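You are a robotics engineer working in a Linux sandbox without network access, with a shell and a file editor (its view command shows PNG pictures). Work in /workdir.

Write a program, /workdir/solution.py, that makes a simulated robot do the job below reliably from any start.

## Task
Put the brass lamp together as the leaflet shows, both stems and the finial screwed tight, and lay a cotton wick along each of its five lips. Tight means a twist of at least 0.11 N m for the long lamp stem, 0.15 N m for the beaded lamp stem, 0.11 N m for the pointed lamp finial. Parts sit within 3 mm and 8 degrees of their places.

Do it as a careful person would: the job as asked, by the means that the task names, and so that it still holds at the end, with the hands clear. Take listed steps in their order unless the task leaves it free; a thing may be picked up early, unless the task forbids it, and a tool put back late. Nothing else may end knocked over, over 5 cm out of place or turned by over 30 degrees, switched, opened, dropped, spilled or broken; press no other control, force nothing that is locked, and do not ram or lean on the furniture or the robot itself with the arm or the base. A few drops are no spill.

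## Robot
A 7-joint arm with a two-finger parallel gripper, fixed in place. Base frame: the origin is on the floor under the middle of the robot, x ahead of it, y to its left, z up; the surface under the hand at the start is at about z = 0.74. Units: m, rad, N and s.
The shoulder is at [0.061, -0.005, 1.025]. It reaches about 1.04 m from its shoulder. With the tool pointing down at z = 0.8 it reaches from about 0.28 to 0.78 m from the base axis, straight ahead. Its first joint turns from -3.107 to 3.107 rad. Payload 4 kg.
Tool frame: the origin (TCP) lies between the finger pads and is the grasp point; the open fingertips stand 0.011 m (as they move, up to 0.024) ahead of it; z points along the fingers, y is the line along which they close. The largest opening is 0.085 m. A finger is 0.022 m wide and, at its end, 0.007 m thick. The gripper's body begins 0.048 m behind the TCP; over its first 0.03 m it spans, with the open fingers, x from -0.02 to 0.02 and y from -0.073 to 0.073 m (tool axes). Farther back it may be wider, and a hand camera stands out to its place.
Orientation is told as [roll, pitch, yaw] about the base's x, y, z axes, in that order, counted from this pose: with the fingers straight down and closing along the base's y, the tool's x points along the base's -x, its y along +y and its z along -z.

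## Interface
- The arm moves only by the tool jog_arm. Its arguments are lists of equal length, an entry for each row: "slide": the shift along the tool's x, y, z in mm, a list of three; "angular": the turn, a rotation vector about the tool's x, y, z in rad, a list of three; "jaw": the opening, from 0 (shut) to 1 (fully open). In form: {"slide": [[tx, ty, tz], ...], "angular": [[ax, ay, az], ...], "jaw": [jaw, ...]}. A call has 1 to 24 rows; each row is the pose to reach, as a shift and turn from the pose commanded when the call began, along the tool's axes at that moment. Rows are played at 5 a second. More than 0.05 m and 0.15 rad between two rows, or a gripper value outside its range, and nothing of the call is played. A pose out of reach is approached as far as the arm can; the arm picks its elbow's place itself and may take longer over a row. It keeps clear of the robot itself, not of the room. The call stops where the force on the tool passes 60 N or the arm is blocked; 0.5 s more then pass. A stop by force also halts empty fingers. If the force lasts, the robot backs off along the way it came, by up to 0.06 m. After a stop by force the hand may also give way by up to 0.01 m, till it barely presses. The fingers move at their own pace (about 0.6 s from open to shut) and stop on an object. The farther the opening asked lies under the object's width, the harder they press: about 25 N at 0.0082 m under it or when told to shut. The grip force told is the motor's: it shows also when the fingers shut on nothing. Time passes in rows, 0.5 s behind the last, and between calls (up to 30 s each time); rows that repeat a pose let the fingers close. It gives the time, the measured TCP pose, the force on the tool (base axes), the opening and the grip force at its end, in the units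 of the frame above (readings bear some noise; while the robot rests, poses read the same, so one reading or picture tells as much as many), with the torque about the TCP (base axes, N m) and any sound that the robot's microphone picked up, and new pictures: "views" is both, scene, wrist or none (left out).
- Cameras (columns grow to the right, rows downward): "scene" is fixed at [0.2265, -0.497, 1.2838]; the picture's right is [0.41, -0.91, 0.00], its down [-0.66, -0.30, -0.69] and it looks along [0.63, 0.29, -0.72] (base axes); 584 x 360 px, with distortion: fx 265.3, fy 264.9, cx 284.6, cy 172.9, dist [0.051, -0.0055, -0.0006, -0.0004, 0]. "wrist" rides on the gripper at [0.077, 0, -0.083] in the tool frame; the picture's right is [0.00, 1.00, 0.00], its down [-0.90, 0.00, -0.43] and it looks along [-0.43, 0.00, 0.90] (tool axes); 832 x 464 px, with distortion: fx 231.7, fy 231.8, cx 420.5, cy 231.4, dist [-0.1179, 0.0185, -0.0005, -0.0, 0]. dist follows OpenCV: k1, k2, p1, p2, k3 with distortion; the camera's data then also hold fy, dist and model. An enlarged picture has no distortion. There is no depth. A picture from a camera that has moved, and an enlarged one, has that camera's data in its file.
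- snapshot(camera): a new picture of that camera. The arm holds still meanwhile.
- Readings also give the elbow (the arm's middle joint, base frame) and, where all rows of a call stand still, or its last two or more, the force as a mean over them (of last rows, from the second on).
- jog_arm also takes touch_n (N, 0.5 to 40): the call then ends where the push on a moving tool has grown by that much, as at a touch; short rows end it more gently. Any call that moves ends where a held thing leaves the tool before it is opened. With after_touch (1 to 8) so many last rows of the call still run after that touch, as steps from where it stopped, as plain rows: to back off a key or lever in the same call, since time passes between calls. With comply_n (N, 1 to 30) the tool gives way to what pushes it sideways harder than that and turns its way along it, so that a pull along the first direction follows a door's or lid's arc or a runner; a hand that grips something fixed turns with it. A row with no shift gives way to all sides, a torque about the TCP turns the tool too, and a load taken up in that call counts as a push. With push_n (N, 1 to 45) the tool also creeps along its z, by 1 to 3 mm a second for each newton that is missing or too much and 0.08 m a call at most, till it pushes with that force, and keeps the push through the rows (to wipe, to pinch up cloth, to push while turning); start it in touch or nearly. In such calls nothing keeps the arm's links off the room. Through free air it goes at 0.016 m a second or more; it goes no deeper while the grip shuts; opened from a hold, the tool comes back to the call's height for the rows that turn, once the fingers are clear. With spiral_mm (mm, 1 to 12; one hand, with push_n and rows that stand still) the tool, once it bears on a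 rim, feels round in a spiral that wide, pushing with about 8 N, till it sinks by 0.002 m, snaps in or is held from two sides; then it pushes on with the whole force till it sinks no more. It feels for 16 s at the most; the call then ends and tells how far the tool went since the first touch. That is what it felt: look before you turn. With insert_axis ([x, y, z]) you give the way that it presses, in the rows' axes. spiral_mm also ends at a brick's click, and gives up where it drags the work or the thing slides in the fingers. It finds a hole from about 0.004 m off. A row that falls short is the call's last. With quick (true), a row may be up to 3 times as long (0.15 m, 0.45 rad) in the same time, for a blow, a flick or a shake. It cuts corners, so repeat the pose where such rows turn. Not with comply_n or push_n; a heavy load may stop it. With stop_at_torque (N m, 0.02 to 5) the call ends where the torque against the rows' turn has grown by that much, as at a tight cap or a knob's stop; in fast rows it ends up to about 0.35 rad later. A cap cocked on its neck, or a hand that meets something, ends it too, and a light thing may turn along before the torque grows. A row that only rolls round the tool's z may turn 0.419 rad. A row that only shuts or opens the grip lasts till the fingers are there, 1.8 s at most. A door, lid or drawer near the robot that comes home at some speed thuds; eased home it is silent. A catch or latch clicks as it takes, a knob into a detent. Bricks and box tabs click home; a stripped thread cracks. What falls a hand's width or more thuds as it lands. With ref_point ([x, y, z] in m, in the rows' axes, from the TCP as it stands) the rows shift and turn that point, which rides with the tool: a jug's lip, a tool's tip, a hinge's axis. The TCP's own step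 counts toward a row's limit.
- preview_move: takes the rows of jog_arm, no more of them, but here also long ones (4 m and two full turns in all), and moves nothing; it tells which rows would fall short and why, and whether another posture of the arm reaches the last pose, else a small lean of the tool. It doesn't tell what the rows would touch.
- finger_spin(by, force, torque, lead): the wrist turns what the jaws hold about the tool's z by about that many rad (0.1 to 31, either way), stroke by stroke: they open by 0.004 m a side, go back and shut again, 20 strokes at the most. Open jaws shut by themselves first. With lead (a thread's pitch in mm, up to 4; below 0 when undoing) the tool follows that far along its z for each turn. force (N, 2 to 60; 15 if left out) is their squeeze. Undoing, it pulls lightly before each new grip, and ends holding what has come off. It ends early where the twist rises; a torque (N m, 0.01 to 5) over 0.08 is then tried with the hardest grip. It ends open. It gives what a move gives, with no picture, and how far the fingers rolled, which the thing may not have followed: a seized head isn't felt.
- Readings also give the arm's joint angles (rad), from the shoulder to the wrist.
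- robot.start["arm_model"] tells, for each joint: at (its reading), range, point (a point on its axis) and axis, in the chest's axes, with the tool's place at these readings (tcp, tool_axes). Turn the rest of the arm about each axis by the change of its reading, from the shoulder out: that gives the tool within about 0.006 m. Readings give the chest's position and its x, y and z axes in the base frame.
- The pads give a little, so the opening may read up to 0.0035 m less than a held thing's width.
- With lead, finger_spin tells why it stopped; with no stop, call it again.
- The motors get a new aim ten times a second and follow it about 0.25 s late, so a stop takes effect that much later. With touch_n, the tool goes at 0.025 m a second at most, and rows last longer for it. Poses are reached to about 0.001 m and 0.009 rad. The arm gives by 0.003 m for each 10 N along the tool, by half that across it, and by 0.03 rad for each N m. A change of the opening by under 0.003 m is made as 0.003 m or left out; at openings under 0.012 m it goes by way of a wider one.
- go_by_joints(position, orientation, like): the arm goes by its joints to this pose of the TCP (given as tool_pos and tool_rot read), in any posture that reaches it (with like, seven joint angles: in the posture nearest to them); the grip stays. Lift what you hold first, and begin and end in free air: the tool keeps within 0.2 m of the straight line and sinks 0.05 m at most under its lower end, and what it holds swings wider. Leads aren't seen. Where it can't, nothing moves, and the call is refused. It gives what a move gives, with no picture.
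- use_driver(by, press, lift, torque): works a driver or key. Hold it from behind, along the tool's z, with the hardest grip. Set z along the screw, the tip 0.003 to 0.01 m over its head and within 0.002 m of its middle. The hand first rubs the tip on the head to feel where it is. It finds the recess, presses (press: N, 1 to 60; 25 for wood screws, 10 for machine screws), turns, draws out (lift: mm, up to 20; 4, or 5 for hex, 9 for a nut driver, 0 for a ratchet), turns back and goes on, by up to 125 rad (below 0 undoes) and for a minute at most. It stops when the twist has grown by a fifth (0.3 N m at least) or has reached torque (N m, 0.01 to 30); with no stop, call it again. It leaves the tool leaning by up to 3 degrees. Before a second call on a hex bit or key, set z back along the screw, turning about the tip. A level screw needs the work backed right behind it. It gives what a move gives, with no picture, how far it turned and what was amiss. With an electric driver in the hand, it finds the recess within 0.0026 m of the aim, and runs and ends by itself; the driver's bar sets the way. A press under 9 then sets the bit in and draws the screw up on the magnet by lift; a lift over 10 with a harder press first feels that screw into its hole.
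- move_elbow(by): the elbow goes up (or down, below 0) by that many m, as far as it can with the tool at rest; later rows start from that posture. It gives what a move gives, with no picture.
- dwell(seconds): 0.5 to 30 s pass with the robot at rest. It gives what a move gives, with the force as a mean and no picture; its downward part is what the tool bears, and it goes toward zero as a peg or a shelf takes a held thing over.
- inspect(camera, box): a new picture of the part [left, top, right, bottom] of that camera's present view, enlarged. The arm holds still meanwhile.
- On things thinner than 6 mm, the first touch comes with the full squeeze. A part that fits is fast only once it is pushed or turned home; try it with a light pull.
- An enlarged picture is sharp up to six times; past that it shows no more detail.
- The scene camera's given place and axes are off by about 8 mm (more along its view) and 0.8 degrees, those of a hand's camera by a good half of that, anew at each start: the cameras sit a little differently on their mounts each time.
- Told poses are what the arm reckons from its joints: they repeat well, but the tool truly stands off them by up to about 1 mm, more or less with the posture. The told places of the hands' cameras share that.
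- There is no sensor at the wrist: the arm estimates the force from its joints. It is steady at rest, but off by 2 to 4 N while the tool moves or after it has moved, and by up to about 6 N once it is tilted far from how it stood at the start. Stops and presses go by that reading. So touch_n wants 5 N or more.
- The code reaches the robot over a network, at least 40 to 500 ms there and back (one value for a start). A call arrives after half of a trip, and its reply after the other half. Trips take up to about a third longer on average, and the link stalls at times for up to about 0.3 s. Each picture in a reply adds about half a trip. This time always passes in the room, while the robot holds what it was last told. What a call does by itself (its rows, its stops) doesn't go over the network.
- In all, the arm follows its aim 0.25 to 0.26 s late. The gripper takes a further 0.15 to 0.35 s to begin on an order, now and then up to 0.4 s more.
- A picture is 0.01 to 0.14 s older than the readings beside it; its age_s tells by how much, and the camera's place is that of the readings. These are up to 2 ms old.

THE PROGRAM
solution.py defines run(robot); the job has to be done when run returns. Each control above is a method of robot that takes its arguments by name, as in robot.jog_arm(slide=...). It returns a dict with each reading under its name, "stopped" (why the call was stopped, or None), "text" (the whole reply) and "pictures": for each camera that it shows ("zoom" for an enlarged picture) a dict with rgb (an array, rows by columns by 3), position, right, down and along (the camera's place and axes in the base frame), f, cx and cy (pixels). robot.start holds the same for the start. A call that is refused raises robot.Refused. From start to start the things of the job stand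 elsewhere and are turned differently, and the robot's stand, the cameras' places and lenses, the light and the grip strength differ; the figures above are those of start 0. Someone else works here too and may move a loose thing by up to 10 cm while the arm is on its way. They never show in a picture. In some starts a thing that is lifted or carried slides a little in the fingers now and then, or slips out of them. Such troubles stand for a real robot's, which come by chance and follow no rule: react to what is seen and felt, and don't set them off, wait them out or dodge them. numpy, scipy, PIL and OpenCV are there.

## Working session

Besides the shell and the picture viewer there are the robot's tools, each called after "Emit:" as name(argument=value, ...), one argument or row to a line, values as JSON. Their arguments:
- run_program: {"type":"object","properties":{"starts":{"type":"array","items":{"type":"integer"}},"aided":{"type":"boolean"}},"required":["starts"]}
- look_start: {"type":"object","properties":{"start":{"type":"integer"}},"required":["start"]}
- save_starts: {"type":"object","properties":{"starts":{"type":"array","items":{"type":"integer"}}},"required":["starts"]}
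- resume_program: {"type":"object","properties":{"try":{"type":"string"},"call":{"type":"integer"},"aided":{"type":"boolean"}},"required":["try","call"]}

Start 0 reads:
t: 0.0
tool_pos: [0.5412, -0.1291, 0.9904]
tool_rot: [0.0, 0.002, 0.002]
wrist_force: [0.0, 0.0, 0.0]
torque: [0.0, 0.0, 0.0]
width: 0.0852
gripper_force: 0.0
joint angles: [0.176, 0.557, 0.74, 1.407, -0.375, 1.323, -2.559]
elbow: [0.2839, 0.033, 1.3798]
chest position: [0.0001, -0.0001, 1.0248]
chest axes: [[1.0, 0.0004, 0.0], [-0.0004, 1.0, 0.0], [0.0, 0.0, 1.0]]
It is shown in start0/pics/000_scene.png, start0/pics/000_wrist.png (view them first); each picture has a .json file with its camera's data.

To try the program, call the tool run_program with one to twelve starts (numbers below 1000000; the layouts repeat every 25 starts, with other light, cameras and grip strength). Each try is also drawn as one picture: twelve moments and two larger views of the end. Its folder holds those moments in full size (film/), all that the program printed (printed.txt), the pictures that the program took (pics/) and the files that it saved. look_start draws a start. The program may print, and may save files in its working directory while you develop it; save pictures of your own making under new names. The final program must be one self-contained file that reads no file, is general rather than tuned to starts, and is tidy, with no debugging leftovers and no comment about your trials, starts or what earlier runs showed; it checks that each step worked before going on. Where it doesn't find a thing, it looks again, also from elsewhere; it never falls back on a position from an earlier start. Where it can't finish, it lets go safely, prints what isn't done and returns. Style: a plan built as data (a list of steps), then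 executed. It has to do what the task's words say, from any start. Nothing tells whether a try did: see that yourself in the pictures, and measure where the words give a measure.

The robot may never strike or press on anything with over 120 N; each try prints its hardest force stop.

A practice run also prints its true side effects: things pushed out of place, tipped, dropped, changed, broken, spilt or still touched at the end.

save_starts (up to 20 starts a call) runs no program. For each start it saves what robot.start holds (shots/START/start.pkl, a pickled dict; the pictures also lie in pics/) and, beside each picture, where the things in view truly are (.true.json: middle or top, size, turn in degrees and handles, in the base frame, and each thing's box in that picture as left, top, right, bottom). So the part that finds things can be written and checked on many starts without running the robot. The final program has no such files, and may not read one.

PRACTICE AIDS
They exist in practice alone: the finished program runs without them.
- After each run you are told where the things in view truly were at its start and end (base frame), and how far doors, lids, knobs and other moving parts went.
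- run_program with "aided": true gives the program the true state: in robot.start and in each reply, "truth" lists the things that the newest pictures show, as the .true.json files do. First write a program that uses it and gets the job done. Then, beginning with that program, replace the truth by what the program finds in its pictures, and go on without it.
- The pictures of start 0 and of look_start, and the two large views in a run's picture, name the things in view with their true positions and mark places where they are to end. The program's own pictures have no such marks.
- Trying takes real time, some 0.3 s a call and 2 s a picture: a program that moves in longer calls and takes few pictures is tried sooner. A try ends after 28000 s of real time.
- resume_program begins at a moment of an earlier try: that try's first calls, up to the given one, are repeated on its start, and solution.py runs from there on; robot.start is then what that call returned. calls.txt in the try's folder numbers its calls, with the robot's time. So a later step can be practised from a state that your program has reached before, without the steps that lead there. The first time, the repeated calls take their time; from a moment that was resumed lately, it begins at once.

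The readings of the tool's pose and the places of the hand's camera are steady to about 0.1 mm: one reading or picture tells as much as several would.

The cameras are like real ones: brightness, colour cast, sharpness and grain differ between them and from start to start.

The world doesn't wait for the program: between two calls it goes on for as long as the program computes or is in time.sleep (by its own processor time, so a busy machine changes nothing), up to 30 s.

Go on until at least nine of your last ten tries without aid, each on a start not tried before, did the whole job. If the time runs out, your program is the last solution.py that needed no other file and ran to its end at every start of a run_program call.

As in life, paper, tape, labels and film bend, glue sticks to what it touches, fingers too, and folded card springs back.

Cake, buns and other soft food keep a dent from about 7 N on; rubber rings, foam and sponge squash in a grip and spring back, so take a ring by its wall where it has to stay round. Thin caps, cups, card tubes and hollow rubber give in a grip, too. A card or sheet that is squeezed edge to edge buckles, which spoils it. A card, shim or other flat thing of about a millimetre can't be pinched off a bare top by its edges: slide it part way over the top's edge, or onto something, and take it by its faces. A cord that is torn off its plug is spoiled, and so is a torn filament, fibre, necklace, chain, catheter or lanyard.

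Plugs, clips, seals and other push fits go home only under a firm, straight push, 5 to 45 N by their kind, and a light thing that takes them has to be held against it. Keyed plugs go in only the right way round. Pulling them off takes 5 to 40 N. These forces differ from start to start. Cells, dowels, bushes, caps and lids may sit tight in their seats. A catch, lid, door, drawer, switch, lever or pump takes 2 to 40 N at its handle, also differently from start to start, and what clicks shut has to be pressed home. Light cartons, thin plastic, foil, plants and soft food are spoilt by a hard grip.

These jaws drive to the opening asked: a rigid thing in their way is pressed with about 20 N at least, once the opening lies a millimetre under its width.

```bash
cd /workdir; ls -laR . | head -50; cat start0/pics/*.json; nproc; free -g; python3 -c "import numpy, scipy, cv2, PIL; print(numpy.__version__, scipy.__version__, cv2.__version__, PIL.__version__)"
```

```text
.:
total 16
drwxr-xr-x  4 agent agent 4096 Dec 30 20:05 .
drwxr-xr-x 22 root  root  4096 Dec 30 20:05 ..
drwxr-xr-x  2 agent agent 4096 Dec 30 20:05 pics
drwxr-xr-x  3 agent agent 4096 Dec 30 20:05 start0

./pics:
total 8
drwxr-xr-x 2 agent agent 4096 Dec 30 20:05 .
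drwxr-xr-x 4 agent agent 4096 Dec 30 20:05 ..

./start0:
total 12
drwxr-xr-x 3 agent agent 4096 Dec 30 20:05 .
drwxr-xr-x 4 agent agent 4096 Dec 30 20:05 ..
drwxr-xr-x 2 agent agent 4096 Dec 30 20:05 pics

./start0/pics:
total 748
drwxr-xr-x 2 agent agent   4096 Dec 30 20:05 .
drwxr-xr-x 3 agent agent   4096 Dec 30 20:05 ..
-rw-r--r-- 1 agent agent    276 Jan  1  1970 000_scene.json
-rw-r--r-- 1 agent agent 266901 Jan  1  1970 000_scene.png
-rw-r--r-- 1 agent agent    273 Jan  1  1970 000_wrist.json
-rw-r--r-- 1 agent agent 477977 Jan  1  1970 000_wrist.png
{"position": [0.2265, -0.497, 1.2838], "right": [0.415, -0.9098, 0.0], "down": [-0.6586, -0.3004, -0.6899], "along": [0.6277, 0.2863, -0.7239], "f": 265.3, "cx": 284.6, "cy": 172.9, "fy": 264.9, "dist": [0.051, -0.0055, -0.0006, -0.0004, 0], "model": "radial", "age_s": 0.101}{"position": [0.4656, -0.129, 1.0737], "right": [-0.0037, 1.0, -0.0011], "down": [0.9036, 0.0038, 0.4284], "along": [0.4284, 0.0006, -0.9036], "f": 231.7, "cx": 420.5, "cy": 231.4, "fy": 231.8, "dist": [-0.1179, 0.0185, -0.0005, -0.0, 0], "model": "radial", "age_s": 0.101}2
               total        used        free      shared  buff/cache   available
Mem:               3           0           3           0           0           3
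Swap:              0           0           0
2.3.5 1.16.1 4.12.0 12.3.0
```

View /workdir/start0/pics/000_scene.png

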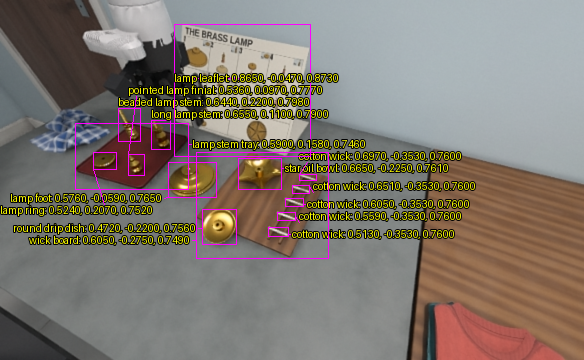

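View /workdir/start0/pics/000_wrist.png

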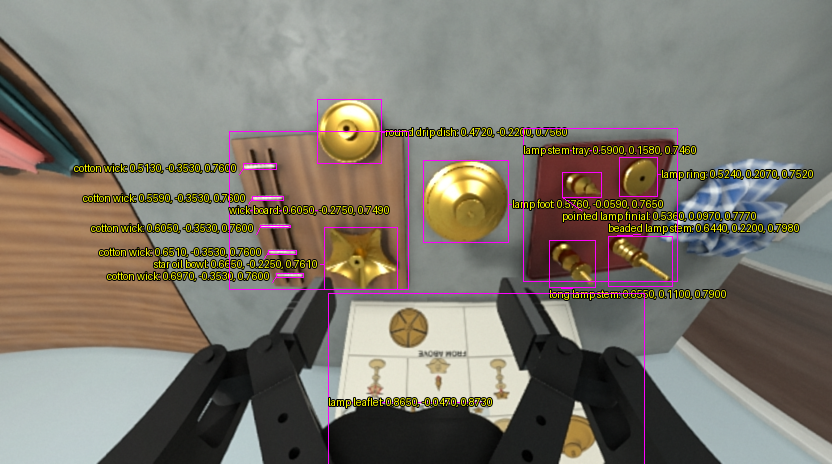

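Emit:
save_starts(
  starts=[0,1,2,3,4,5,6,7,8,9,10,11],
)

```text
shots/0: start.pkl, pics/000_scene.true.json, pics/000_wrist.true.json
shots/1: start.pkl, pics/000_scene.true.json, pics/000_wrist.true.json
shots/2: start.pkl, pics/000_scene.true.json, pics/000_wrist.true.json
shots/3: start.pkl, pics/000_scene.true.json, pics/000_wrist.true.json
shots/4: start.pkl, pics/000_scene.true.json, pics/000_wrist.true.json
shots/5: start.pkl, pics/000_scene.true.json, pics/000_wrist.true.json
shots/6: start.pkl, pics/000_scene.true.json, pics/000_wrist.true.json
shots/7: start.pkl, pics/000_scene.true.json, pics/000_wrist.true.json
shots/8: start.pkl, pics/000_scene.true.json, pics/000_wrist.true.json
shots/9: start.pkl, pics/000_scene.true.json, pics/000_wrist.true.json
shots/10: start.pkl, pics/000_scene.true.json, pics/000_wrist.true.json
shots/11: start.pkl, pics/000_scene.true.json, pics/000_wrist.true.json
```

```bash
cd /workdir; ls -R shots/0; cat shots/0/pics/000_scene.true.json; echo; python3 -c "
import pickle
d=pickle.load(open('shots/0/start.pkl','rb'))
for k,v in d.items():
    if k=='pictures':
        for c,p in v.items():
            print(c,{kk:(vv if kk!='rgb' else vv.shape) for kk,vv in p.items()})
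    else: print(k,':',v)
"
```

```text
shots/0:
pics
start.pkl

shots/0/pics:
000_scene.json
000_scene.png
000_scene.true.json
000_wrist.json
000_wrist.png
000_wrist.true.json
{"time_s": 0.0, "things": [{"name": "lamp foot", "centre": [0.576, -0.059, 0.765], "size": [0.128, 0.128, 0.05], "yaw": -86.0, "tilt": 0, "foot_top_z": [0.74, 0.789], "box": [168, 162, 216, 197]}, {"name": "lamp ring", "centre": [0.524, 0.207, 0.752], "size": [0.057, 0.057, 0.016], "yaw": 96.0, "tilt": 0, "foot_top_z": [0.744, 0.76], "box": [93, 152, 116, 169]}, {"name": "round drip dish", "centre": [0.472, -0.22, 0.756], "size": [0.08, 0.078, 0.018], "yaw": 71.0, "tilt": 19, "foot_top_z": [0.731, 0.782], "box": [202, 209, 236, 244]}, {"name": "star oil bowl", "centre": [0.665, -0.225, 0.761], "size": [0.119, 0.113, 0.026], "yaw": -90.0, "tilt": 0, "foot_top_z": [0.748, 0.774], "box": [238, 158, 281, 189]}, {"name": "cotton wick", "centre": [0.513, -0.353, 0.76], "size": [0.047, 0.006, 0.005], "yaw": -90.0, "tilt": 0, "foot_top_z": [0.758, 0.763], "box": [268, 227, 288, 236]}, {"name": "cotton wick", "centre": [0.559, -0.353, 0.76], "size": [0.047, 0.006, 0.005], "yaw": -90.0, "tilt": 0, "foot_top_z": [0.758, 0.763], "box": [277, 212, 295, 220]}, {"name": "cotton wick", "centre": [0.605, -0.353, 0.76], "size": [0.047, 0.006, 0.005], "yaw": -90.0, "tilt": 0, "foot_top_z": [0.758, 0.763], "box": [285, 198, 303, 206]}, {"name": "cotton wick", "centre": [0.651, -0.353, 0.76], "size": [0.047, 0.006, 0.005], "yaw": -90.0, "tilt": 0, "foot_top_z": [0.758, 0.763], "box": [292, 185, 309, 193]}, {"name": "cotton wick", "centre": [0.697, -0.353, 0.76], "size": [0.047, 0.006, 0.005], "yaw": -90.0, "tilt": 0, "foot_top_z": [0.758, 0.763], "box": [299, 174, 316, 180]}, {"name": "long lamp stem", "centre": [0.655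, 0.11, 0.79], "size": [0.034, 0.034, 0.092], "yaw": 96.0, "tilt": 0, "foot_top_z": [0.744, 0.835], "box": [151, 120, 170, 149]}, {"name": "beaded lamp stem", "centre": [0.644, 0.22, 0.798], "size": [0.03, 0.03, 0.108], "yaw": 96.0, "tilt": 0, "foot_top_z": [0.744, 0.851], "box": [118, 108, 140, 141]}, {"name": "pointed lamp finial", "centre": [0.536, 0.097, 0.777], "size": [0.027, 0.027, 0.066], "yaw": 96.0, "tilt": 0, "foot_top_z": [0.744, 0.81], "box": [128, 154, 144, 175]}, {"name": "wick board", "centre": [0.605, -0.275, 0.749], "size": [0.25, 0.26, 0.018], "yaw": -90.0, "tilt": 0, "foot_top_z": [0.74, 0.758], "box": [196, 152, 328, 258]}, {"name": "lamp leaflet", "centre": [0.865, -0.047, 0.873], "size": [0.42, 0.193, 0.265], "yaw": -91.0, "tilt": 0, "foot_top_z": [0.74, 1.005], "box": [174, 24, 310, 156]}, {"name": "lamp stem tray", "centre": [0.59, 0.158, 0.746], "size": [0.22, 0.23, 0.012], "yaw": -84.0, "tilt": 0, "foot_top_z": [0.74, 0.752], "box": [75, 123, 188, 189]}]}
stopped : None
text : t: 0.0
tool_pos: [0.5412, -0.1291, 0.9904]
tool_rot: [0.0, 0.002, 0.002]
wrist_force: [0.0, 0.0, 0.0]
torque: [0.0, 0.0, 0.0]
width: 0.0852
gripper_force: 0.0
joint angles: [0.176, 0.557, 0.74, 1.407, -0.375, 1.323, -2.559]
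elbow: [0.2839, 0.033, 1.3798]
chest position: [0.0001, -0.0001, 1.0248]
chest axes: [[1.0, 0.0004, 0.0], [-0.0004, 1.0, 0.0], [0.0, 0.0, 1.0]]
t : 0.0
tool_pos : [0.5412, -0.1291, 0.9904]
tool_rot : [0.0, 0.002, 0.002]
wrist_force : [0.0, 0.0, 0.0]
torque : [0.0, 0.0, 0.0]
width : 0.0852
gripper_force : 0.0
joint angles : [0.176, 0.557, 0.74, 1.407, -0.375, 1.323, -2.559]
elbow : [0.2839, 0.033, 1.3798]
chest position : [0.0001, -0.0001, 1.0248]
chest axes : [[1.0, 0.0004, 0.0], [-0.0004, 1.0, 0.0], [0.0, 0.0, 1.0]]
scene {'position': array([ 0.2265, -0.497 ,  1.2838]), 'right': array([ 0.415 , -0.9098,  0.    ]), 'down': array([-0.6586, -0.3004, -0.6899]), 'along': array([ 0.6277,  0.2863, -0.7239]), 'f': 265.3, 'cx': 284.6, 'cy': 172.9, 'fy': 264.9, 'dist': array([ 0.051 , -0.0055, -0.0006, -0.0004,  0.    ]), 'model': 'radial', 'age_s': 0.101, 'rgb': (360, 584, 3)}
wrist {'position': array([ 0.4656, -0.129 ,  1.0737]), 'right': array([-0.0037,  1.    , -0.0011]), 'down': array([0.9036, 0.0038, 0.4284]), 'along': array([ 4.284e-01,  6.000e-04, -9.036e-01]), 'f': 231.7, 'cx': 420.5, 'cy': 231.4, 'fy': 231.8, 'dist': array([-0.1179,  0.0185, -0.0005, -0.    ,  0.    ]), 'model': 'radial', 'age_s': 0.101, 'rgb': (464, 832, 3)}
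arm_model : {'at': [0.17575, 0.55693, 0.74019, 1.40621, -0.37542, 1.32331, -2.55918], 'range': [[-3.05433, 3.05433], [-2.19911, 2.19911], [-3.05433, 3.05433], [0.03491, 2.53073], [-3.05433, 3.05433], [-2.04204, 2.04204], [-3.05433, 3.05433]], 'point': [[0.06, 0.0, -0.1284], [0.0609, -0.0053, 0.0], [0.1715, 0.0079, 0.1786], [0.2838, 0.0326, 0.3549], [0.4555, -0.073, 0.3014], [0.5414, -0.1292, 0.2753], [0.5413, -0.1291, 0.1079]], 'axis': [[0.0, 0.0, 1.0], [-0.1749, 0.9846, 0.0], [-0.5204, -0.0924, -0.8489], [0.4346, 0.8271, -0.3565], [-0.8104, 0.5318, 0.2459], [0.5484, 0.8362, -0.0012], [0.0014, 0.0005, 1.0]], 'slides': [False, False, False, False, False, False, False], 'tcp': [0.5411, -0.1292, -0.0342], 'tool_axes': [[-1.0, -0.0019, 0.0014], [-0.0019, 1.0, -0.0005], [-0.0014, -0.0005, -1.0]]}
```

```bash
cd /workdir; python3 -c "
import pickle, cv2, numpy as np
rows=[]
for s in range(12):
    d=pickle.load(open(f'shots/{s}/start.pkl','rb'))
    rows.append(d['pictures']['wrist']['rgb'])
    print(s,d['tool_pos'],d['tool_rot'],d['pictures']['scene']['position'],d['pictures']['scene']['along'],d['pictures']['scene']['f'],d['pictures']['wrist']['f'],d['pictures']['wrist']['rgb'].shape,d['pictures']['scene']['rgb'].shape)
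for k in range(2):
    im=np.vstack([np.hstack(rows[k*6+i*2:k*6+i*2+2]) for i in range(3)])
    cv2.imwrite(f'/tmp/w{k}.png',im[:,:,::-1])
rows=[pickle.load(open(f'shots/{s}/start.pkl','rb'))['pictures']['scene']['rgb'] for s in range(12)]
im=np.vstack([np.hstack(rows[i*3:i*3+3]) for i in range(4)])
cv2.imwrite(f'/tmp/s.png',im[:,:,::-1])
"
python3 -c "
import json
for s in range(12):
    d=json.load(open(f'/workdir/shots/{s}/pics/000_scene.true.json'))
    print('---',s)
    for t in d['things']:
        print('  ',t['name'],t['centre'],t['size'],t['yaw'],t['tilt'],t['foot_top_z'], {k:v for k,v in t.items() if k not in ('name','centre','size','yaw','tilt','foot_top_z','box')} or '')
"
```

```text
0 [0.5412, -0.1291, 0.9904] [0.0, 0.002, 0.002] [ 0.2265 -0.497   1.2838] [ 0.6277  0.2863 -0.7239] 265.3 231.7 (464, 832, 3) (360, 584, 3)
1 [0.4465, 0.15, 1.0714] [0.0, -0.002, 0.0] [ 0.4037 -0.6423  1.2852] [ 0.3476  0.7261 -0.5932] 269.9 231.7 (464, 832, 3) (360, 584, 3)
2 [0.3281, 0.3215, 1.06] [0.0, 0.0, 0.002] [ 0.0577 -0.4958  1.4457] [ 0.7382  0.3916 -0.5492] 235.3 231.7 (464, 832, 3) (360, 584, 3)
3 [0.4316, 0.1583, 1.078] [-0.002, 0.0, 0.002] [0.0537 0.642  1.2858] [ 0.3526 -0.7638 -0.5406] 293.2 231.7 (464, 832, 3) (360, 584, 3)
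4 [0.4261, -0.2806, 1.0864] [0.0, 0.0, 0.002] [0.2233 0.4925 1.2849] [ 0.3224 -0.7151 -0.6202] 241.4 231.7 (464, 832, 3) (360, 584, 3)
5 [0.435, 0.1515, 1.0515] [0.002, 0.0, -0.002] [ 0.406  -0.4942  1.2851] [ 0.569   0.5543 -0.6074] 273.5 231.7 (464, 832, 3) (360, 584, 3)
6 [0.5093, 0.0801, 1.0395] [0.0, -0.002, 0.0] [ 0.2212 -0.6411  1.2861] [ 0.1179  0.8547 -0.5055] 231.8 231.7 (464, 832, 3) (360, 584, 3)
7 [0.345, -0.297, 1.0125] [0.0, 0.0, 0.0] [0.0565 0.4949 1.2848] [ 0.6173 -0.4802 -0.6232] 252.7 231.7 (464, 832, 3) (360, 584, 3)
8 [0.3498, -0.298, 1.0867] [0.002, 0.002, 0.002] [0.058  0.4949 1.4469] [ 0.7593 -0.4875 -0.431 ] 295.0 231.7 (464, 832, 3) (360, 584, 3)
9 [0.2892, -0.3524, 1.0859] [0.0, 0.0, 0.002] [0.2234 0.4915 1.2864] [ 0.3285 -0.8128 -0.4812] 294.1 231.7 (464, 832, 3) (360, 584, 3)
10 [0.4583, 0.1812, 1.0718] [0.0, 0.002, 0.0] [ 0.4044 -0.4935  1.2844] [ 0.419   0.6187 -0.6646] 254.0 231.7 (464, 832, 3) (360, 584, 3)
11 [0.4163, -0.2059, 1.0854] [0.001, -0.002, 0.002] [ 0.228 -0.646  1.286] [ 0.7702  0.3815 -0.5111] 257.9 231.7 (464, 832, 3) (360, 584, 3)
--- 0
   lamp foot [0.576, -0.059, 0.765] [0.128, 0.128, 0.05] -86.0 0 [0.74, 0.789] 
   lamp ring [0.524, 0.207, 0.752] [0.057, 0.057, 0.016] 96.0 0 [0.744, 0.76] 
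   round drip dish [0.472, -0.22, 0.756] [0.08, 0.078, 0.018] 71.0 19 [0.731, 0.782] 
   star oil bowl [0.665, -0.225, 0.761] [0.119, 0.113, 0.026] -90.0 0 [0.748, 0.774] 
   cotton wick [0.513, -0.353, 0.76] [0.047, 0.006, 0.005] -90.0 0 [0.758, 0.763] 
   cotton wick [0.559, -0.353, 0.76] [0.047, 0.006, 0.005] -90.0 0 [0.758, 0.763] 
   cotton wick [0.605, -0.353, 0.76] [0.047, 0.006, 0.005] -90.0 0 [0.758, 0.763] 
   cotton wick [0.651, -0.353, 0.76] [0.047, 0.006, 0.005] -90.0 0 [0.758, 0.763] 
   cotton wick [0.697, -0.353, 0.76] [0.047, 0.006, 0.005] -90.0 0 [0.758, 0.763] 
   long lamp stem [0.655, 0.11, 0.79] [0.034, 0.034, 0.092] 96.0 0 [0.744, 0.835] 
   beaded lamp stem [0.644, 0.22, 0.798] [0.03, 0.03, 0.108] 96.0 0 [0.744, 0.851] 
   pointed lamp finial [0.536, 0.097, 0.777] [0.027, 0.027, 0.066] 96.0 0 [0.744, 0.81] 
   wick board [0.605, -0.275, 0.749] [0.25, 0.26, 0.018] -90.0 0 [0.74, 0.758] 
   lamp leaflet [0.865, -0.047, 0.873] [0.42, 0.193, 0.265] -91.0 0 [0.74, 1.005] 
   lamp stem tray [0.59, 0.158, 0.746] [0.22, 0.23, 0.012] -84.0 0 [0.74, 0.752] 
--- 1
   lamp foot [0.57, -0.108, 0.765] [0.128, 0.128, 0.05] -178.0 0 [0.74, 0.789] 
   lamp ring [0.619, 0.198, 0.752] [0.057, 0.057, 0.016] 87.0 0 [0.744, 0.76] 
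   round drip dish [0.542, -0.276, 0.757] [0.08, 0.078, 0.018] -18.0 0 [0.748, 0.766] 
   star oil bowl [0.706, -0.274, 0.761] [0.119, 0.113, 0.026] -89.0 0 [0.748, 0.774] 
   cotton wick [0.555, -0.403, 0.76] [0.047, 0.006, 0.005] -89.0 0 [0.758, 0.763] 
   cotton wick [0.601, -0.403, 0.76] [0.047, 0.006, 0.005] -89.0 0 [0.758, 0.763] 
   cotton wick [0.647, -0.402, 0.76] [0.047, 0.006, 0.005] -89.0 0 [0.758, 0.763] 
   cotton wick [0.693, -0.402, 0.76] [0.047, 0.006, 0.005] -89.0 0 [0.758, 0.763] 
   cotton wick [0.739, -0.401, 0.76] [0.047, 0.006, 0.005] -89.0 0 [0.758, 0.763] 
   long lamp stem [0.734, 0.083, 0.79] [0.034, 0.034, 0.092] 87.0 0 [0.744, 0.835] 
   beaded lamp stem [0.739, 0.192, 0.798] [0.03, 0.03, 0.108] 87.0 0 [0.744, 0.851] 
   pointed lamp finial [0.614, 0.088, 0.777] [0.027, 0.027, 0.066] 87.0 0 [0.744, 0.81] 
   lamp stem tray [0.677, 0.14, 0.746] [0.22, 0.23, 0.012] -93.0 0 [0.74, 0.752] Traceback (most recent call last):
  File "<string>", line 7, in <module>
    print('  ',t['name'],t['centre'],t['size'],t['yaw'],t['tilt'],t['foot_top_z'], {k:v for k,v in t.items() if k not in ('name','centre','size','yaw','tilt','foot_top_z','box')} or '')
                                     ~^^^^^^^^
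KeyError: 'size'
```

View /tmp/w0.png

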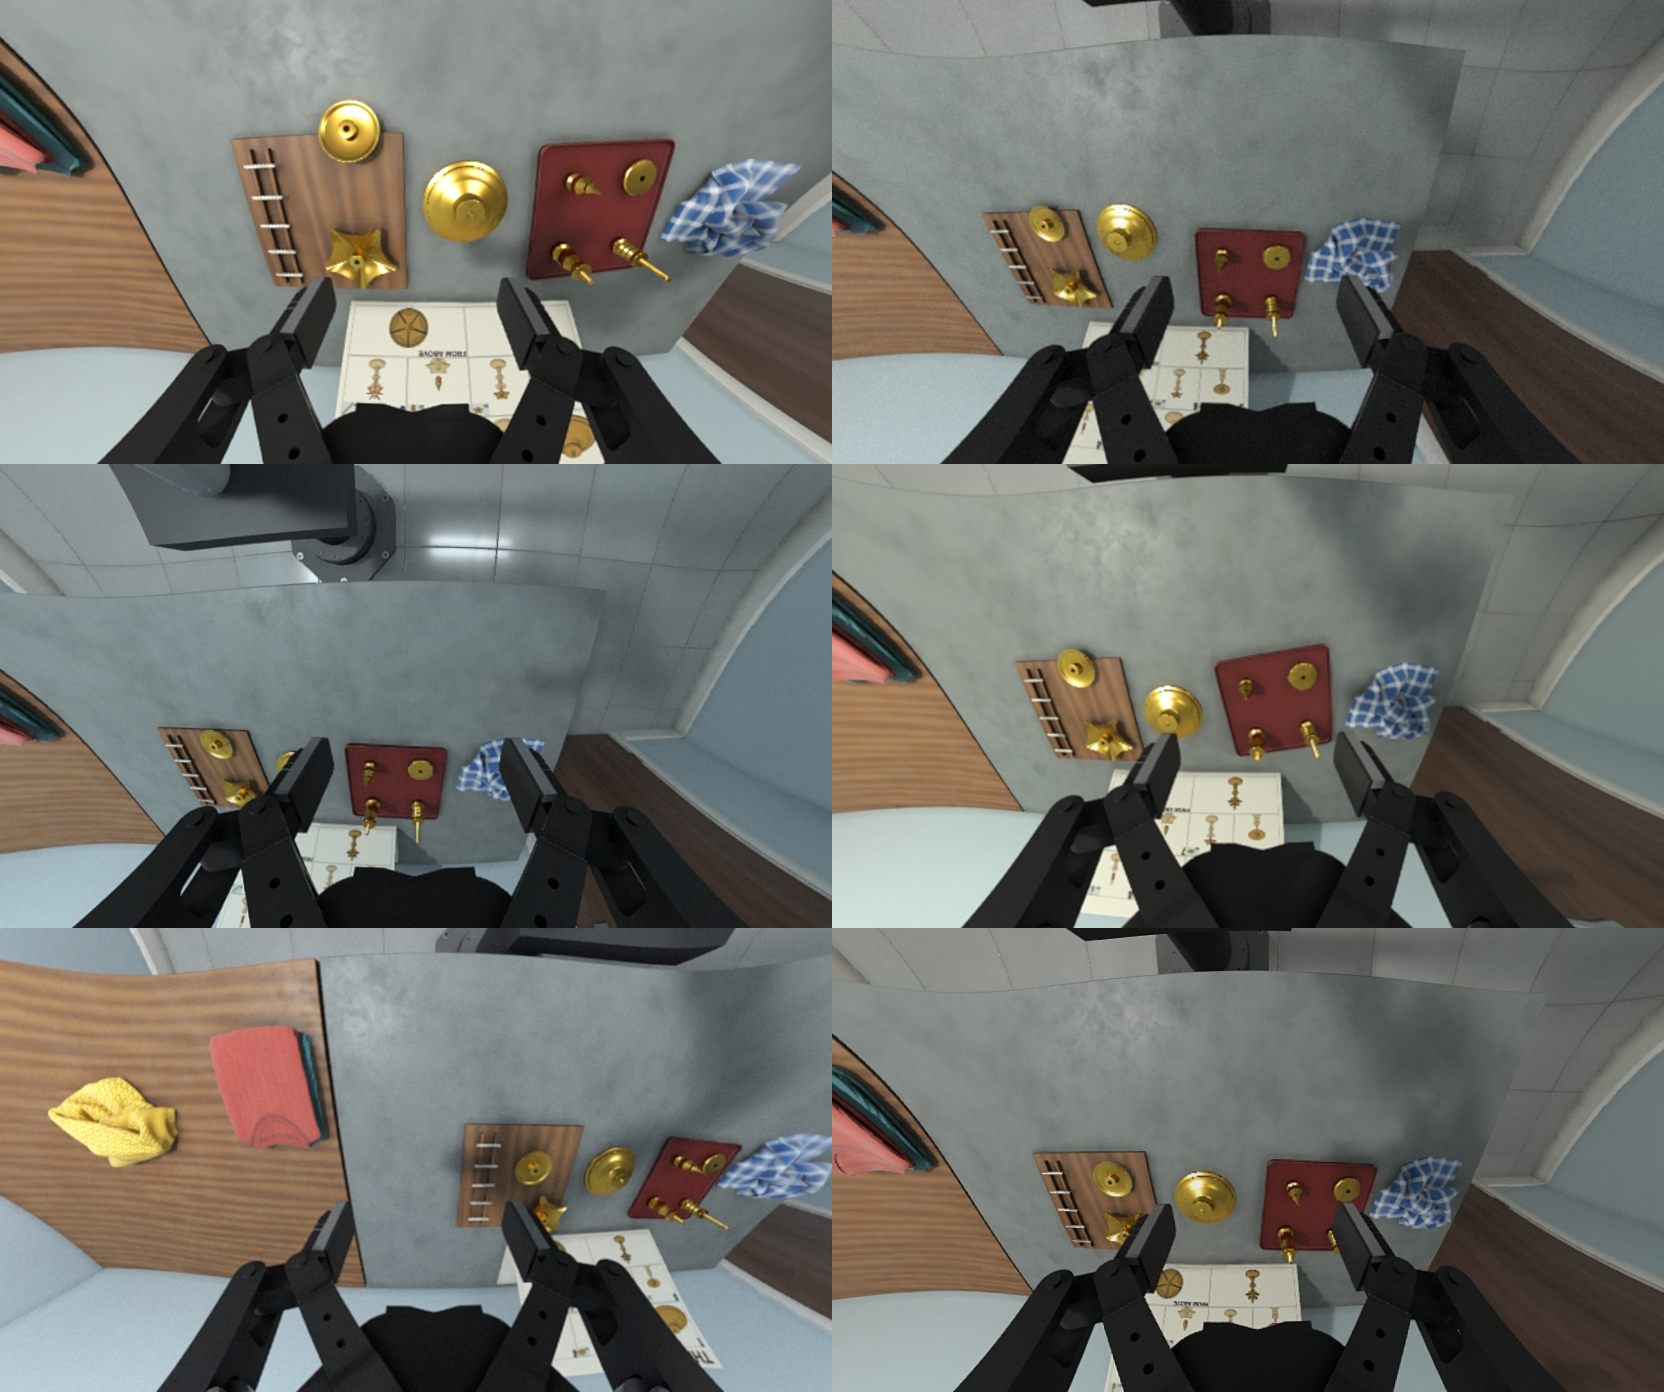

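View /tmp/s.png

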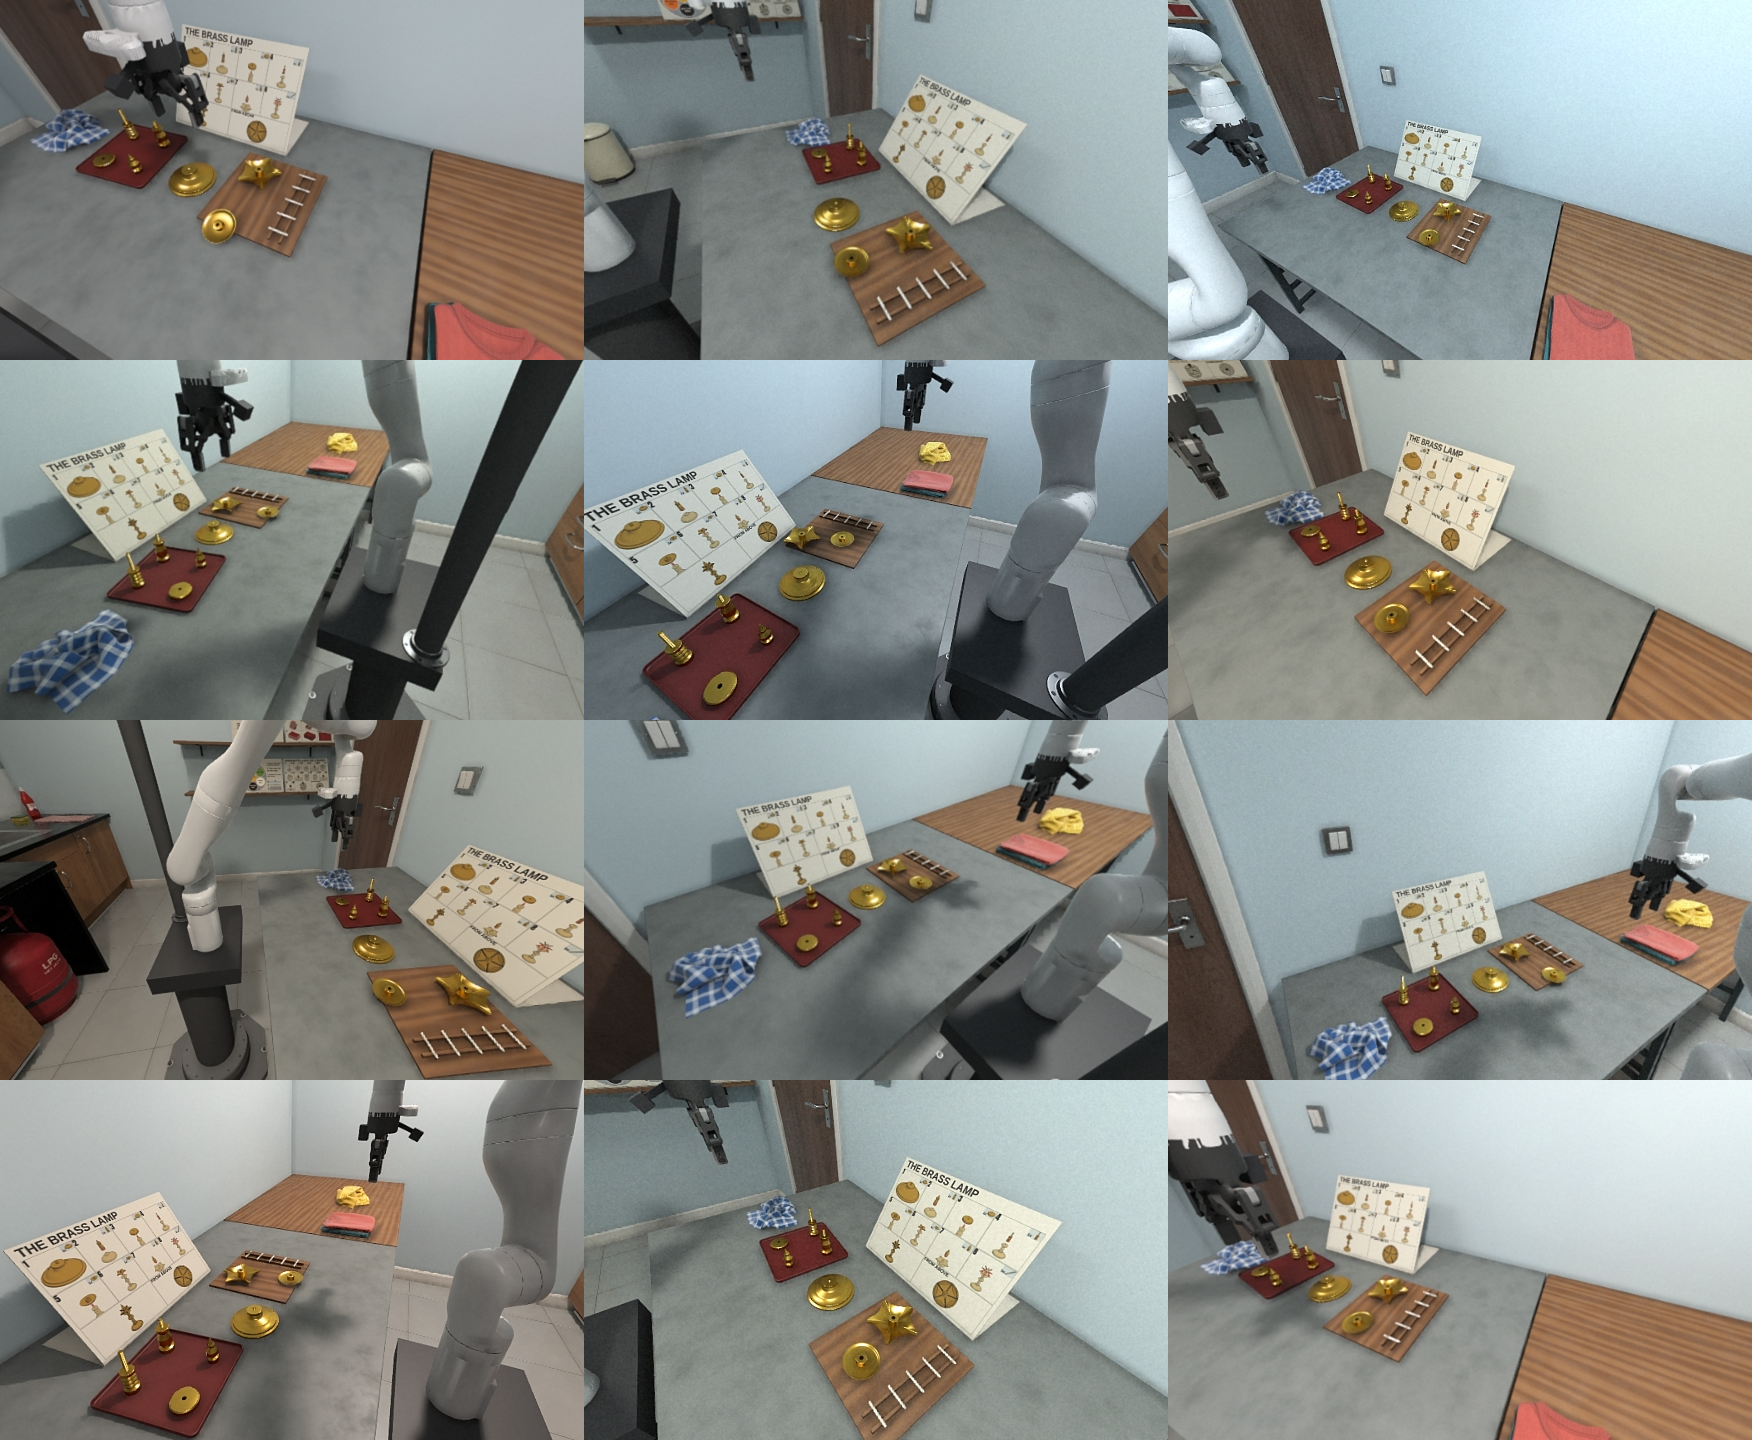

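```bash
cd /workdir; python3 -c "
import json
for s in range(12):
    d=json.load(open(f'/workdir/shots/{s}/pics/000_scene.true.json'))
    print('---',s)
    n=0
    for t in d['things']:
        if t['name']=='cotton wick':
            n+=1
            if n in (2,3,4): continue
        print('  ',t['name'],t.get('centre'),t.get('yaw'),t.get('tilt'),t.get('foot_top_z'), {k:v for k,v in t.items() if k not in ('name','centre','size','yaw','tilt','foot_top_z','box')} or '')
"
```

```text
--- 0
   lamp foot [0.576, -0.059, 0.765] -86.0 0 [0.74, 0.789] 
   lamp ring [0.524, 0.207, 0.752] 96.0 0 [0.744, 0.76] 
   round drip dish [0.472, -0.22, 0.756] 71.0 19 [0.731, 0.782] 
   star oil bowl [0.665, -0.225, 0.761] -90.0 0 [0.748, 0.774] 
   cotton wick [0.513, -0.353, 0.76] -90.0 0 [0.758, 0.763] 
   cotton wick [0.697, -0.353, 0.76] -90.0 0 [0.758, 0.763] 
   long lamp stem [0.655, 0.11, 0.79] 96.0 0 [0.744, 0.835] 
   beaded lamp stem [0.644, 0.22, 0.798] 96.0 0 [0.744, 0.851] 
   pointed lamp finial [0.536, 0.097, 0.777] 96.0 0 [0.744, 0.81] 
   wick board [0.605, -0.275, 0.749] -90.0 0 [0.74, 0.758] 
   lamp leaflet [0.865, -0.047, 0.873] -91.0 0 [0.74, 1.005] 
   lamp stem tray [0.59, 0.158, 0.746] -84.0 0 [0.74, 0.752] 
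--- 1
   lamp foot [0.57, -0.108, 0.765] -178.0 0 [0.74, 0.789] 
   lamp ring [0.619, 0.198, 0.752] 87.0 0 [0.744, 0.76] 
   round drip dish [0.542, -0.276, 0.757] -18.0 0 [0.748, 0.766] 
   star oil bowl [0.706, -0.274, 0.761] -89.0 0 [0.748, 0.774] 
   cotton wick [0.555, -0.403, 0.76] -89.0 0 [0.758, 0.763] 
   cotton wick [0.739, -0.401, 0.76] -89.0 0 [0.758, 0.763] 
   long lamp stem [0.734, 0.083, 0.79] 87.0 0 [0.744, 0.835] 
   beaded lamp stem [0.739, 0.192, 0.798] 87.0 0 [0.744, 0.851] 
   pointed lamp finial [0.614, 0.088, 0.777] 87.0 0 [0.744, 0.81] 
   lamp stem tray [0.677, 0.14, 0.746] -93.0 0 [0.74, 0.752] 
   blue napkin [0.642, 0.369, 0.754] None None None {'corners': [[0.559, 0.307, 0.743], [0.686, 0.263, 0.744], [0.678, 0.468, 0.748], [0.55, 0.452, 0.741]], 'top_z': 0.784, 'own_corners': [[0.664, 0.4, 0.741], [0.718, 0.348, 0.742], [0.69, 0.317, 0.749], [0.55, 0.452, 0.741]], 'lies_open': 0.33}
--- 2
   lamp foot [0.642, 0.051, 0.765] -88.0 0 [0.74, 0.789] 
   lamp ring [0.614, 0.328, 0.752] 87.0 0 [0.744, 0.76] 
   round drip dish [0.558, -0.135, 0.757] -64.0 0 [0.748, 0.766] 
   star oil bowl [0.715, -0.125, 0.761] -90.0 0 [0.748, 0.774] 
   cotton wick [0.609, -0.253, 0.76] -90.0 0 [0.758, 0.763] 
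   long lamp stem [0.728, 0.212, 0.79] 87.0 0 [0.744, 0.835] 
   beaded lamp stem [0.734, 0.322, 0.798] 87.0 0 [0.744, 0.851] 
   pointed lamp finial [0.608, 0.218, 0.777] 87.0 0 [0.744, 0.81] 
--- 3
   lamp foot [0.601, -0.012, 0.765] -91.0 0 [0.74, 0.789] 
   lamp ring [0.514, 0.254, 0.752] 100.0 0 [0.744, 0.76] 
   round drip dish [0.492, -0.194, 0.757] 6.0 0 [0.748, 0.766] 
   star oil bowl [0.665, -0.175, 0.761] -90.0 0 [0.748, 0.774] 
   cotton wick [0.513, -0.303, 0.76] -90.0 0 [0.758, 0.763] 
   long lamp stem [0.651, 0.166, 0.79] 100.0 0 [0.744, 0.835] 
   beaded lamp stem [0.632, 0.275, 0.798] 100.0 0 [0.744, 0.851] 
   pointed lamp finial [0.533, 0.146, 0.777] 100.0 0 [0.744, 0.81] 
   lamp stem tray [0.583, 0.21, 0.746] -80.0 0 [0.74, 0.752] 
--- 4
   lamp foot [0.586, 0.154, 0.765] -96.0 0 [0.74, 0.789] 
   lamp ring [0.562, 0.437, 0.752] 85.0 0 [0.744, 0.76] 
   round drip dish [0.568, -0.047, 0.757] 118.0 0 [0.748, 0.766] 
   star oil bowl [0.697, -0.003, 0.761] 177.0 0 [0.748, 0.774] 
   cotton wick [0.513, -0.153, 0.76] -90.0 0 [0.758, 0.763] 
   long lamp stem [0.672, 0.318, 0.79] 85.0 0 [0.744, 0.835] 
   beaded lamp stem [0.682, 0.427, 0.798] 85.0 0 [0.744, 0.851] 
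   pointed lamp finial [0.553, 0.328, 0.777] 85.0 0 [0.744, 0.81] 
   folded red t-shirt [0.412, -0.569, 0.771] -89.0 0 [0.758, 0.783] 
   wick board [0.605, -0.075, 0.749] -90.0 0 [0.74, 0.758] 
   folded teal t-shirt [0.415, -0.564, 0.75] -91.0 0 [0.738, 0.762] 
--- 5
   lamp foot [0.632, 0.056, 0.765] -83.0 0 [0.74, 0.789] 
   lamp ring [0.606, 0.342, 0.752] 87.0 0 [0.744, 0.76] 
   round drip dish [0.58, -0.125, 0.757] 90.0 0 [0.748, 0.766] 
   star oil bowl [0.715, -0.125, 0.761] -90.0 0 [0.748, 0.774] 
   cotton wick [0.563, -0.253, 0.76] -90.0 0 [0.758, 0.763] 
   cotton wick [0.747, -0.253, 0.76] -90.0 0 [0.758, 0.763] 
   long lamp stem [0.719, 0.225, 0.79] 87.0 0 [0.744, 0.835] 
   beaded lamp stem [0.725, 0.335, 0.798] 87.0 0 [0.744, 0.851] 
   pointed lamp finial [0.599, 0.232, 0.777] 87.0 0 [0.744, 0.81] 
   lamp stem tray [0.662, 0.284, 0.746] -93.0 0 [0.74, 0.752] 
--- 6
   lamp foot [0.59, -0.109, 0.765] -11.0 0 [0.74, 0.789] 
   lamp ring [0.586, 0.163, 0.752] 91.0 0 [0.744, 0.76] 
   round drip dish [0.547, -0.274, 0.757] -38.0 0 [0.748, 0.766] 
   star oil bowl [0.728, -0.306, 0.761] -172.0 0 [0.748, 0.774] 
   cotton wick [0.557, -0.404, 0.76] -92.0 0 [0.758, 0.763] 
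   cotton wick [0.741, -0.409, 0.76] -92.0 0 [0.758, 0.763] 
   long lamp stem [0.707, 0.054, 0.79] 91.0 0 [0.744, 0.835] 
   beaded lamp stem [0.706, 0.164, 0.798] 91.0 0 [0.744, 0.851] 
   pointed lamp finial [0.587, 0.053, 0.777] 91.0 0 [0.744, 0.81] 
   lamp stem tray [0.647, 0.108, 0.746] -89.0 0 [0.74, 0.752] 
   blue napkin [0.642, 0.369, 0.754] None None None {'corners': [[0.559, 0.307, 0.743], [0.686, 0.263, 0.744], [0.678, 0.468, 0.748], [0.55, 0.452, 0.741]], 'top_z': 0.784, 'own_corners': [[0.664, 0.4, 0.741], [0.718, 0.348, 0.742], [0.69, 0.317, 0.749], [0.55, 0.452, 0.741]], 'lies_open': 0.33}
--- 7
   lamp foot [0.591, 0.101, 0.765] -84.0 0 [0.74, 0.789] 
   lamp ring [0.52, 0.36, 0.752] 100.0 0 [0.744, 0.76] 
   round drip dish [0.526, -0.091, 0.757] 73.0 0 [0.748, 0.766] 
   star oil bowl [0.665, -0.075, 0.761] -90.0 0 [0.748, 0.774] 
   cotton wick [0.513, -0.203, 0.76] -90.0 0 [0.758, 0.763] 
   long lamp stem [0.658, 0.273, 0.79] 100.0 0 [0.744, 0.835] 
   beaded lamp stem [0.638, 0.381, 0.798] 100.0 0 [0.744, 0.851] 
   pointed lamp finial [0.54, 0.251, 0.777] 100.0 0 [0.744, 0.81] 
   folded red t-shirt [0.412, -0.619, 0.771] -89.0 0 [0.758, 0.783] 
   wick board [0.605, -0.125, 0.749] -90.0 0 [0.74, 0.758] 
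   folded teal t-shirt [0.415, -0.614, 0.75] -91.0 0 [0.738, 0.762] 
--- 8
   lamp foot [0.65, -0.056, 0.765] -97.0 0 [0.74, 0.789] 
   lamp ring [0.588, 0.238, 0.752] 93.0 0 [0.744, 0.76] 
   round drip dish [0.54, -0.25, 0.757] 32.0 0 [0.748, 0.766] 
   star oil bowl [0.715, -0.225, 0.761] -90.0 0 [0.748, 0.774] 
   cotton wick [0.609, -0.353, 0.76] -90.0 0 [0.758, 0.763] 
   long lamp stem [0.713, 0.134, 0.79] 93.0 0 [0.744, 0.835] 
   beaded lamp stem [0.708, 0.244, 0.798] 93.0 0 [0.744, 0.851] 
   pointed lamp finial [0.593, 0.128, 0.777] 93.0 0 [0.744, 0.81] 
--- 9
   lamp foot [0.521, -0.056, 0.765] 100.0 0 [0.74, 0.789] 
   lamp ring [0.542, 0.205, 0.752] 95.0 0 [0.744, 0.76] 
   round drip dish [0.498, -0.268, 0.757] 111.0 0 [0.748, 0.766] 
   star oil bowl [0.66, -0.226, 0.761] -90.0 0 [0.748, 0.774] 
   cotton wick [0.509, -0.355, 0.76] -90.0 0 [0.758, 0.763] 
   long lamp stem [0.671, 0.106, 0.79] 95.0 0 [0.744, 0.835] 
   beaded lamp stem [0.661, 0.215, 0.798] 95.0 0 [0.744, 0.851] 
   pointed lamp finial [0.551, 0.095, 0.777] 95.0 0 [0.744, 0.81] 
--- 10
   lamp foot [0.584, -0.045, 0.765] -90.0 0 [0.74, 0.789] 
   lamp ring [0.536, 0.224, 0.752] 86.0 0 [0.744, 0.76] 
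   round drip dish [0.544, -0.261, 0.757] -84.0 0 [0.748, 0.766] 
   star oil bowl [0.661, -0.225, 0.761] -88.0 0 [0.748, 0.774] 
   cotton wick [0.514, -0.359, 0.76] -88.0 0 [0.758, 0.763] 
   cotton wick [0.698, -0.352, 0.76] -88.0 0 [0.758, 0.763] 
   long lamp stem [0.648, 0.106, 0.79] 86.0 0 [0.744, 0.835] 
   beaded lamp stem [0.656, 0.216, 0.798] 86.0 0 [0.744, 0.851] 
   pointed lamp finial [0.528, 0.114, 0.777] 86.0 0 [0.744, 0.81] 
   lamp stem tray [0.592, 0.165, 0.746] -94.0 0 [0.74, 0.752] 
   blue napkin [0.592, 0.419, 0.754] None None None {'corners': [[0.509, 0.357, 0.743], [0.636, 0.313, 0.744], [0.628, 0.518, 0.748], [0.5, 0.501, 0.741]], 'top_z': 0.784, 'own_corners': [[0.614, 0.45, 0.741], [0.668, 0.398, 0.742], [0.64, 0.367, 0.749], [0.5, 0.501, 0.741]], 'lies_open': 0.33}
--- 11
   lamp foot [0.653, 0.016, 0.765] -91.0 0 [0.74, 0.789] 
   lamp ring [0.613, 0.294, 0.752] 80.0 0 [0.744, 0.76] 
   round drip dish [0.572, -0.182, 0.757] 14.0 0 [0.748, 0.766] 
   star oil bowl [0.715, -0.175, 0.761] -90.0 0 [0.748, 0.774] 
   cotton wick [0.563, -0.303, 0.76] -90.0 0 [0.758, 0.763] 
   cotton wick [0.747, -0.303, 0.76] -90.0 0 [0.758, 0.763] 
   long lamp stem [0.713, 0.166, 0.79] 80.0 0 [0.744, 0.835] 
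   beaded lamp stem [0.731, 0.274, 0.798] 80.0 0 [0.744, 0.851] 
   pointed lamp finial [0.595, 0.186, 0.777] 80.0 0 [0.744, 0.81] 
   wick board [0.655, -0.225, 0.749] -90.0 0 [0.74, 0.758] 
```

Emit:
look_start(
  start=1,
)

```text
t: 0.0
tool_pos: [0.4465, 0.15, 1.0714]
tool_rot: [0.0, -0.002, 0.0]
wrist_force: [0.0, 0.0, 0.0]
torque: [0.0, 0.0, 0.0]
width: 0.0853
gripper_force: 0.0
joint angles: [-0.262, 0.377, -0.916, 1.464, 0.298, 1.445, 2.484]
elbow: [0.2029, -0.046, 1.4182]
chest position: [-0.0001, -0.0, 1.0249]
chest axes: [[1.0, 0.0004, 0.0], [-0.0004, 1.0, 0.0], [0.0, 0.0, 1.0]]
pictures: runs/002_start1/pics/000_scene.png, runs/002_start1/pics/000_wrist.png
```

```bash
mkdir -p /workdir/dev && cd /workdir && cat > dev/base.py <<'EOF'
import numpy as np, cv2, json, pickle
from scipy.spatial.transform import Rotation as Rot
R0 = np.diag([-1.0, 1.0, -1.0])
def rot_of(r):
    return Rot.from_euler('xyz', r['tool_rot']).as_matrix() @ R0
def down(yaw=0.0, pitch=0.0, roll=0.0):
    return Rot.from_euler('xyz', [roll, pitch, yaw]).as_matrix() @ R0
class Arm:
    def __init__(s, robot):
        s.robot = robot; s.last = robot.start
        s.p = np.array(robot.start['tool_pos']); s.R = rot_of(robot.start); s.jaw = min(1.0, robot.start['width']/0.085)
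    def move(s, p=None, R=None, jaw=None, step=0.04, astep=0.14, views='none', hold=0, **kw):
        p = s.p if p is None else np.array(p, float); R = s.R if R is None else R
        jaw = s.jaw if jaw is None else jaw
        p0, Ra = s.p.copy(), s.R.copy()
        rv = Rot.from_matrix(Ra.T @ R).as_rotvec()
        n = max(1, int(np.ceil(max(np.linalg.norm(p - p0) / step, np.linalg.norm(rv) / astep))))
        poses = [(p0 + (p - p0) * (i + 1) / n, Ra @ Rot.from_rotvec(rv * (i + 1) / n).as_matrix()) for i in range(n)]
        poses += [poses[-1]] * hold
        while poses:
            part, poses = poses[:24], poses[24:]
            r = s.robot.jog_arm(slide=[(s.R.T @ (q - s.p) * 1000).tolist() for q, _ in part],
                angular=[Rot.from_matrix(s.R.T @ Q).as_rotvec().tolist() for _, Q in part], jaw=[float(jaw)] * len(part),
                views=views if not poses else 'none', **kw)
            s.last = r; s.jaw = jaw
            if r['stopped']:
                s.p = np.array(r['tool_pos']); s.R = rot_of(r); return r
            s.p, s.R = part[-1]
        return r
def truth(r, name):
    return [t for t in r['truth'] if t['name'] == name]
EOF
cat dev/base.py > solution.py; cat >> solution.py <<'EOF'
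def run(robot):
    print(robot.start.keys())
    print(robot.start['truth'])
    a = Arm(robot)
    r = a.move([0.45, 0.25, 1.1], views='both')
    print(r['text']); print(r.keys())
    r = robot.inspect(camera='scene', box=[170, 20, 315, 160]); print(r['text'])
    print({k:(v if k!='rgb' else v.shape) for k,v in r['pictures']['zoom'].items()})
    r = a.move([0.6, -0.05, 0.98], down(0, -0.2), views='both'); print(r['text'])
    r = a.move([0.62, -0.05, 0.95], down(0, -0.5), views='both'); print(r['text'])
    r = a.move([0.62, -0.05, 1.05], down(0, -0.9), views='both'); print(r['text'])
    r = robot.inspect(camera='wrist', box=[250, 30, 590, 290]); print(r['text'])
    print({k:(v if k!='rgb' else v.shape) for k,v in r['pictures']['zoom'].items()})
EOF
```

```text
(no output)
```

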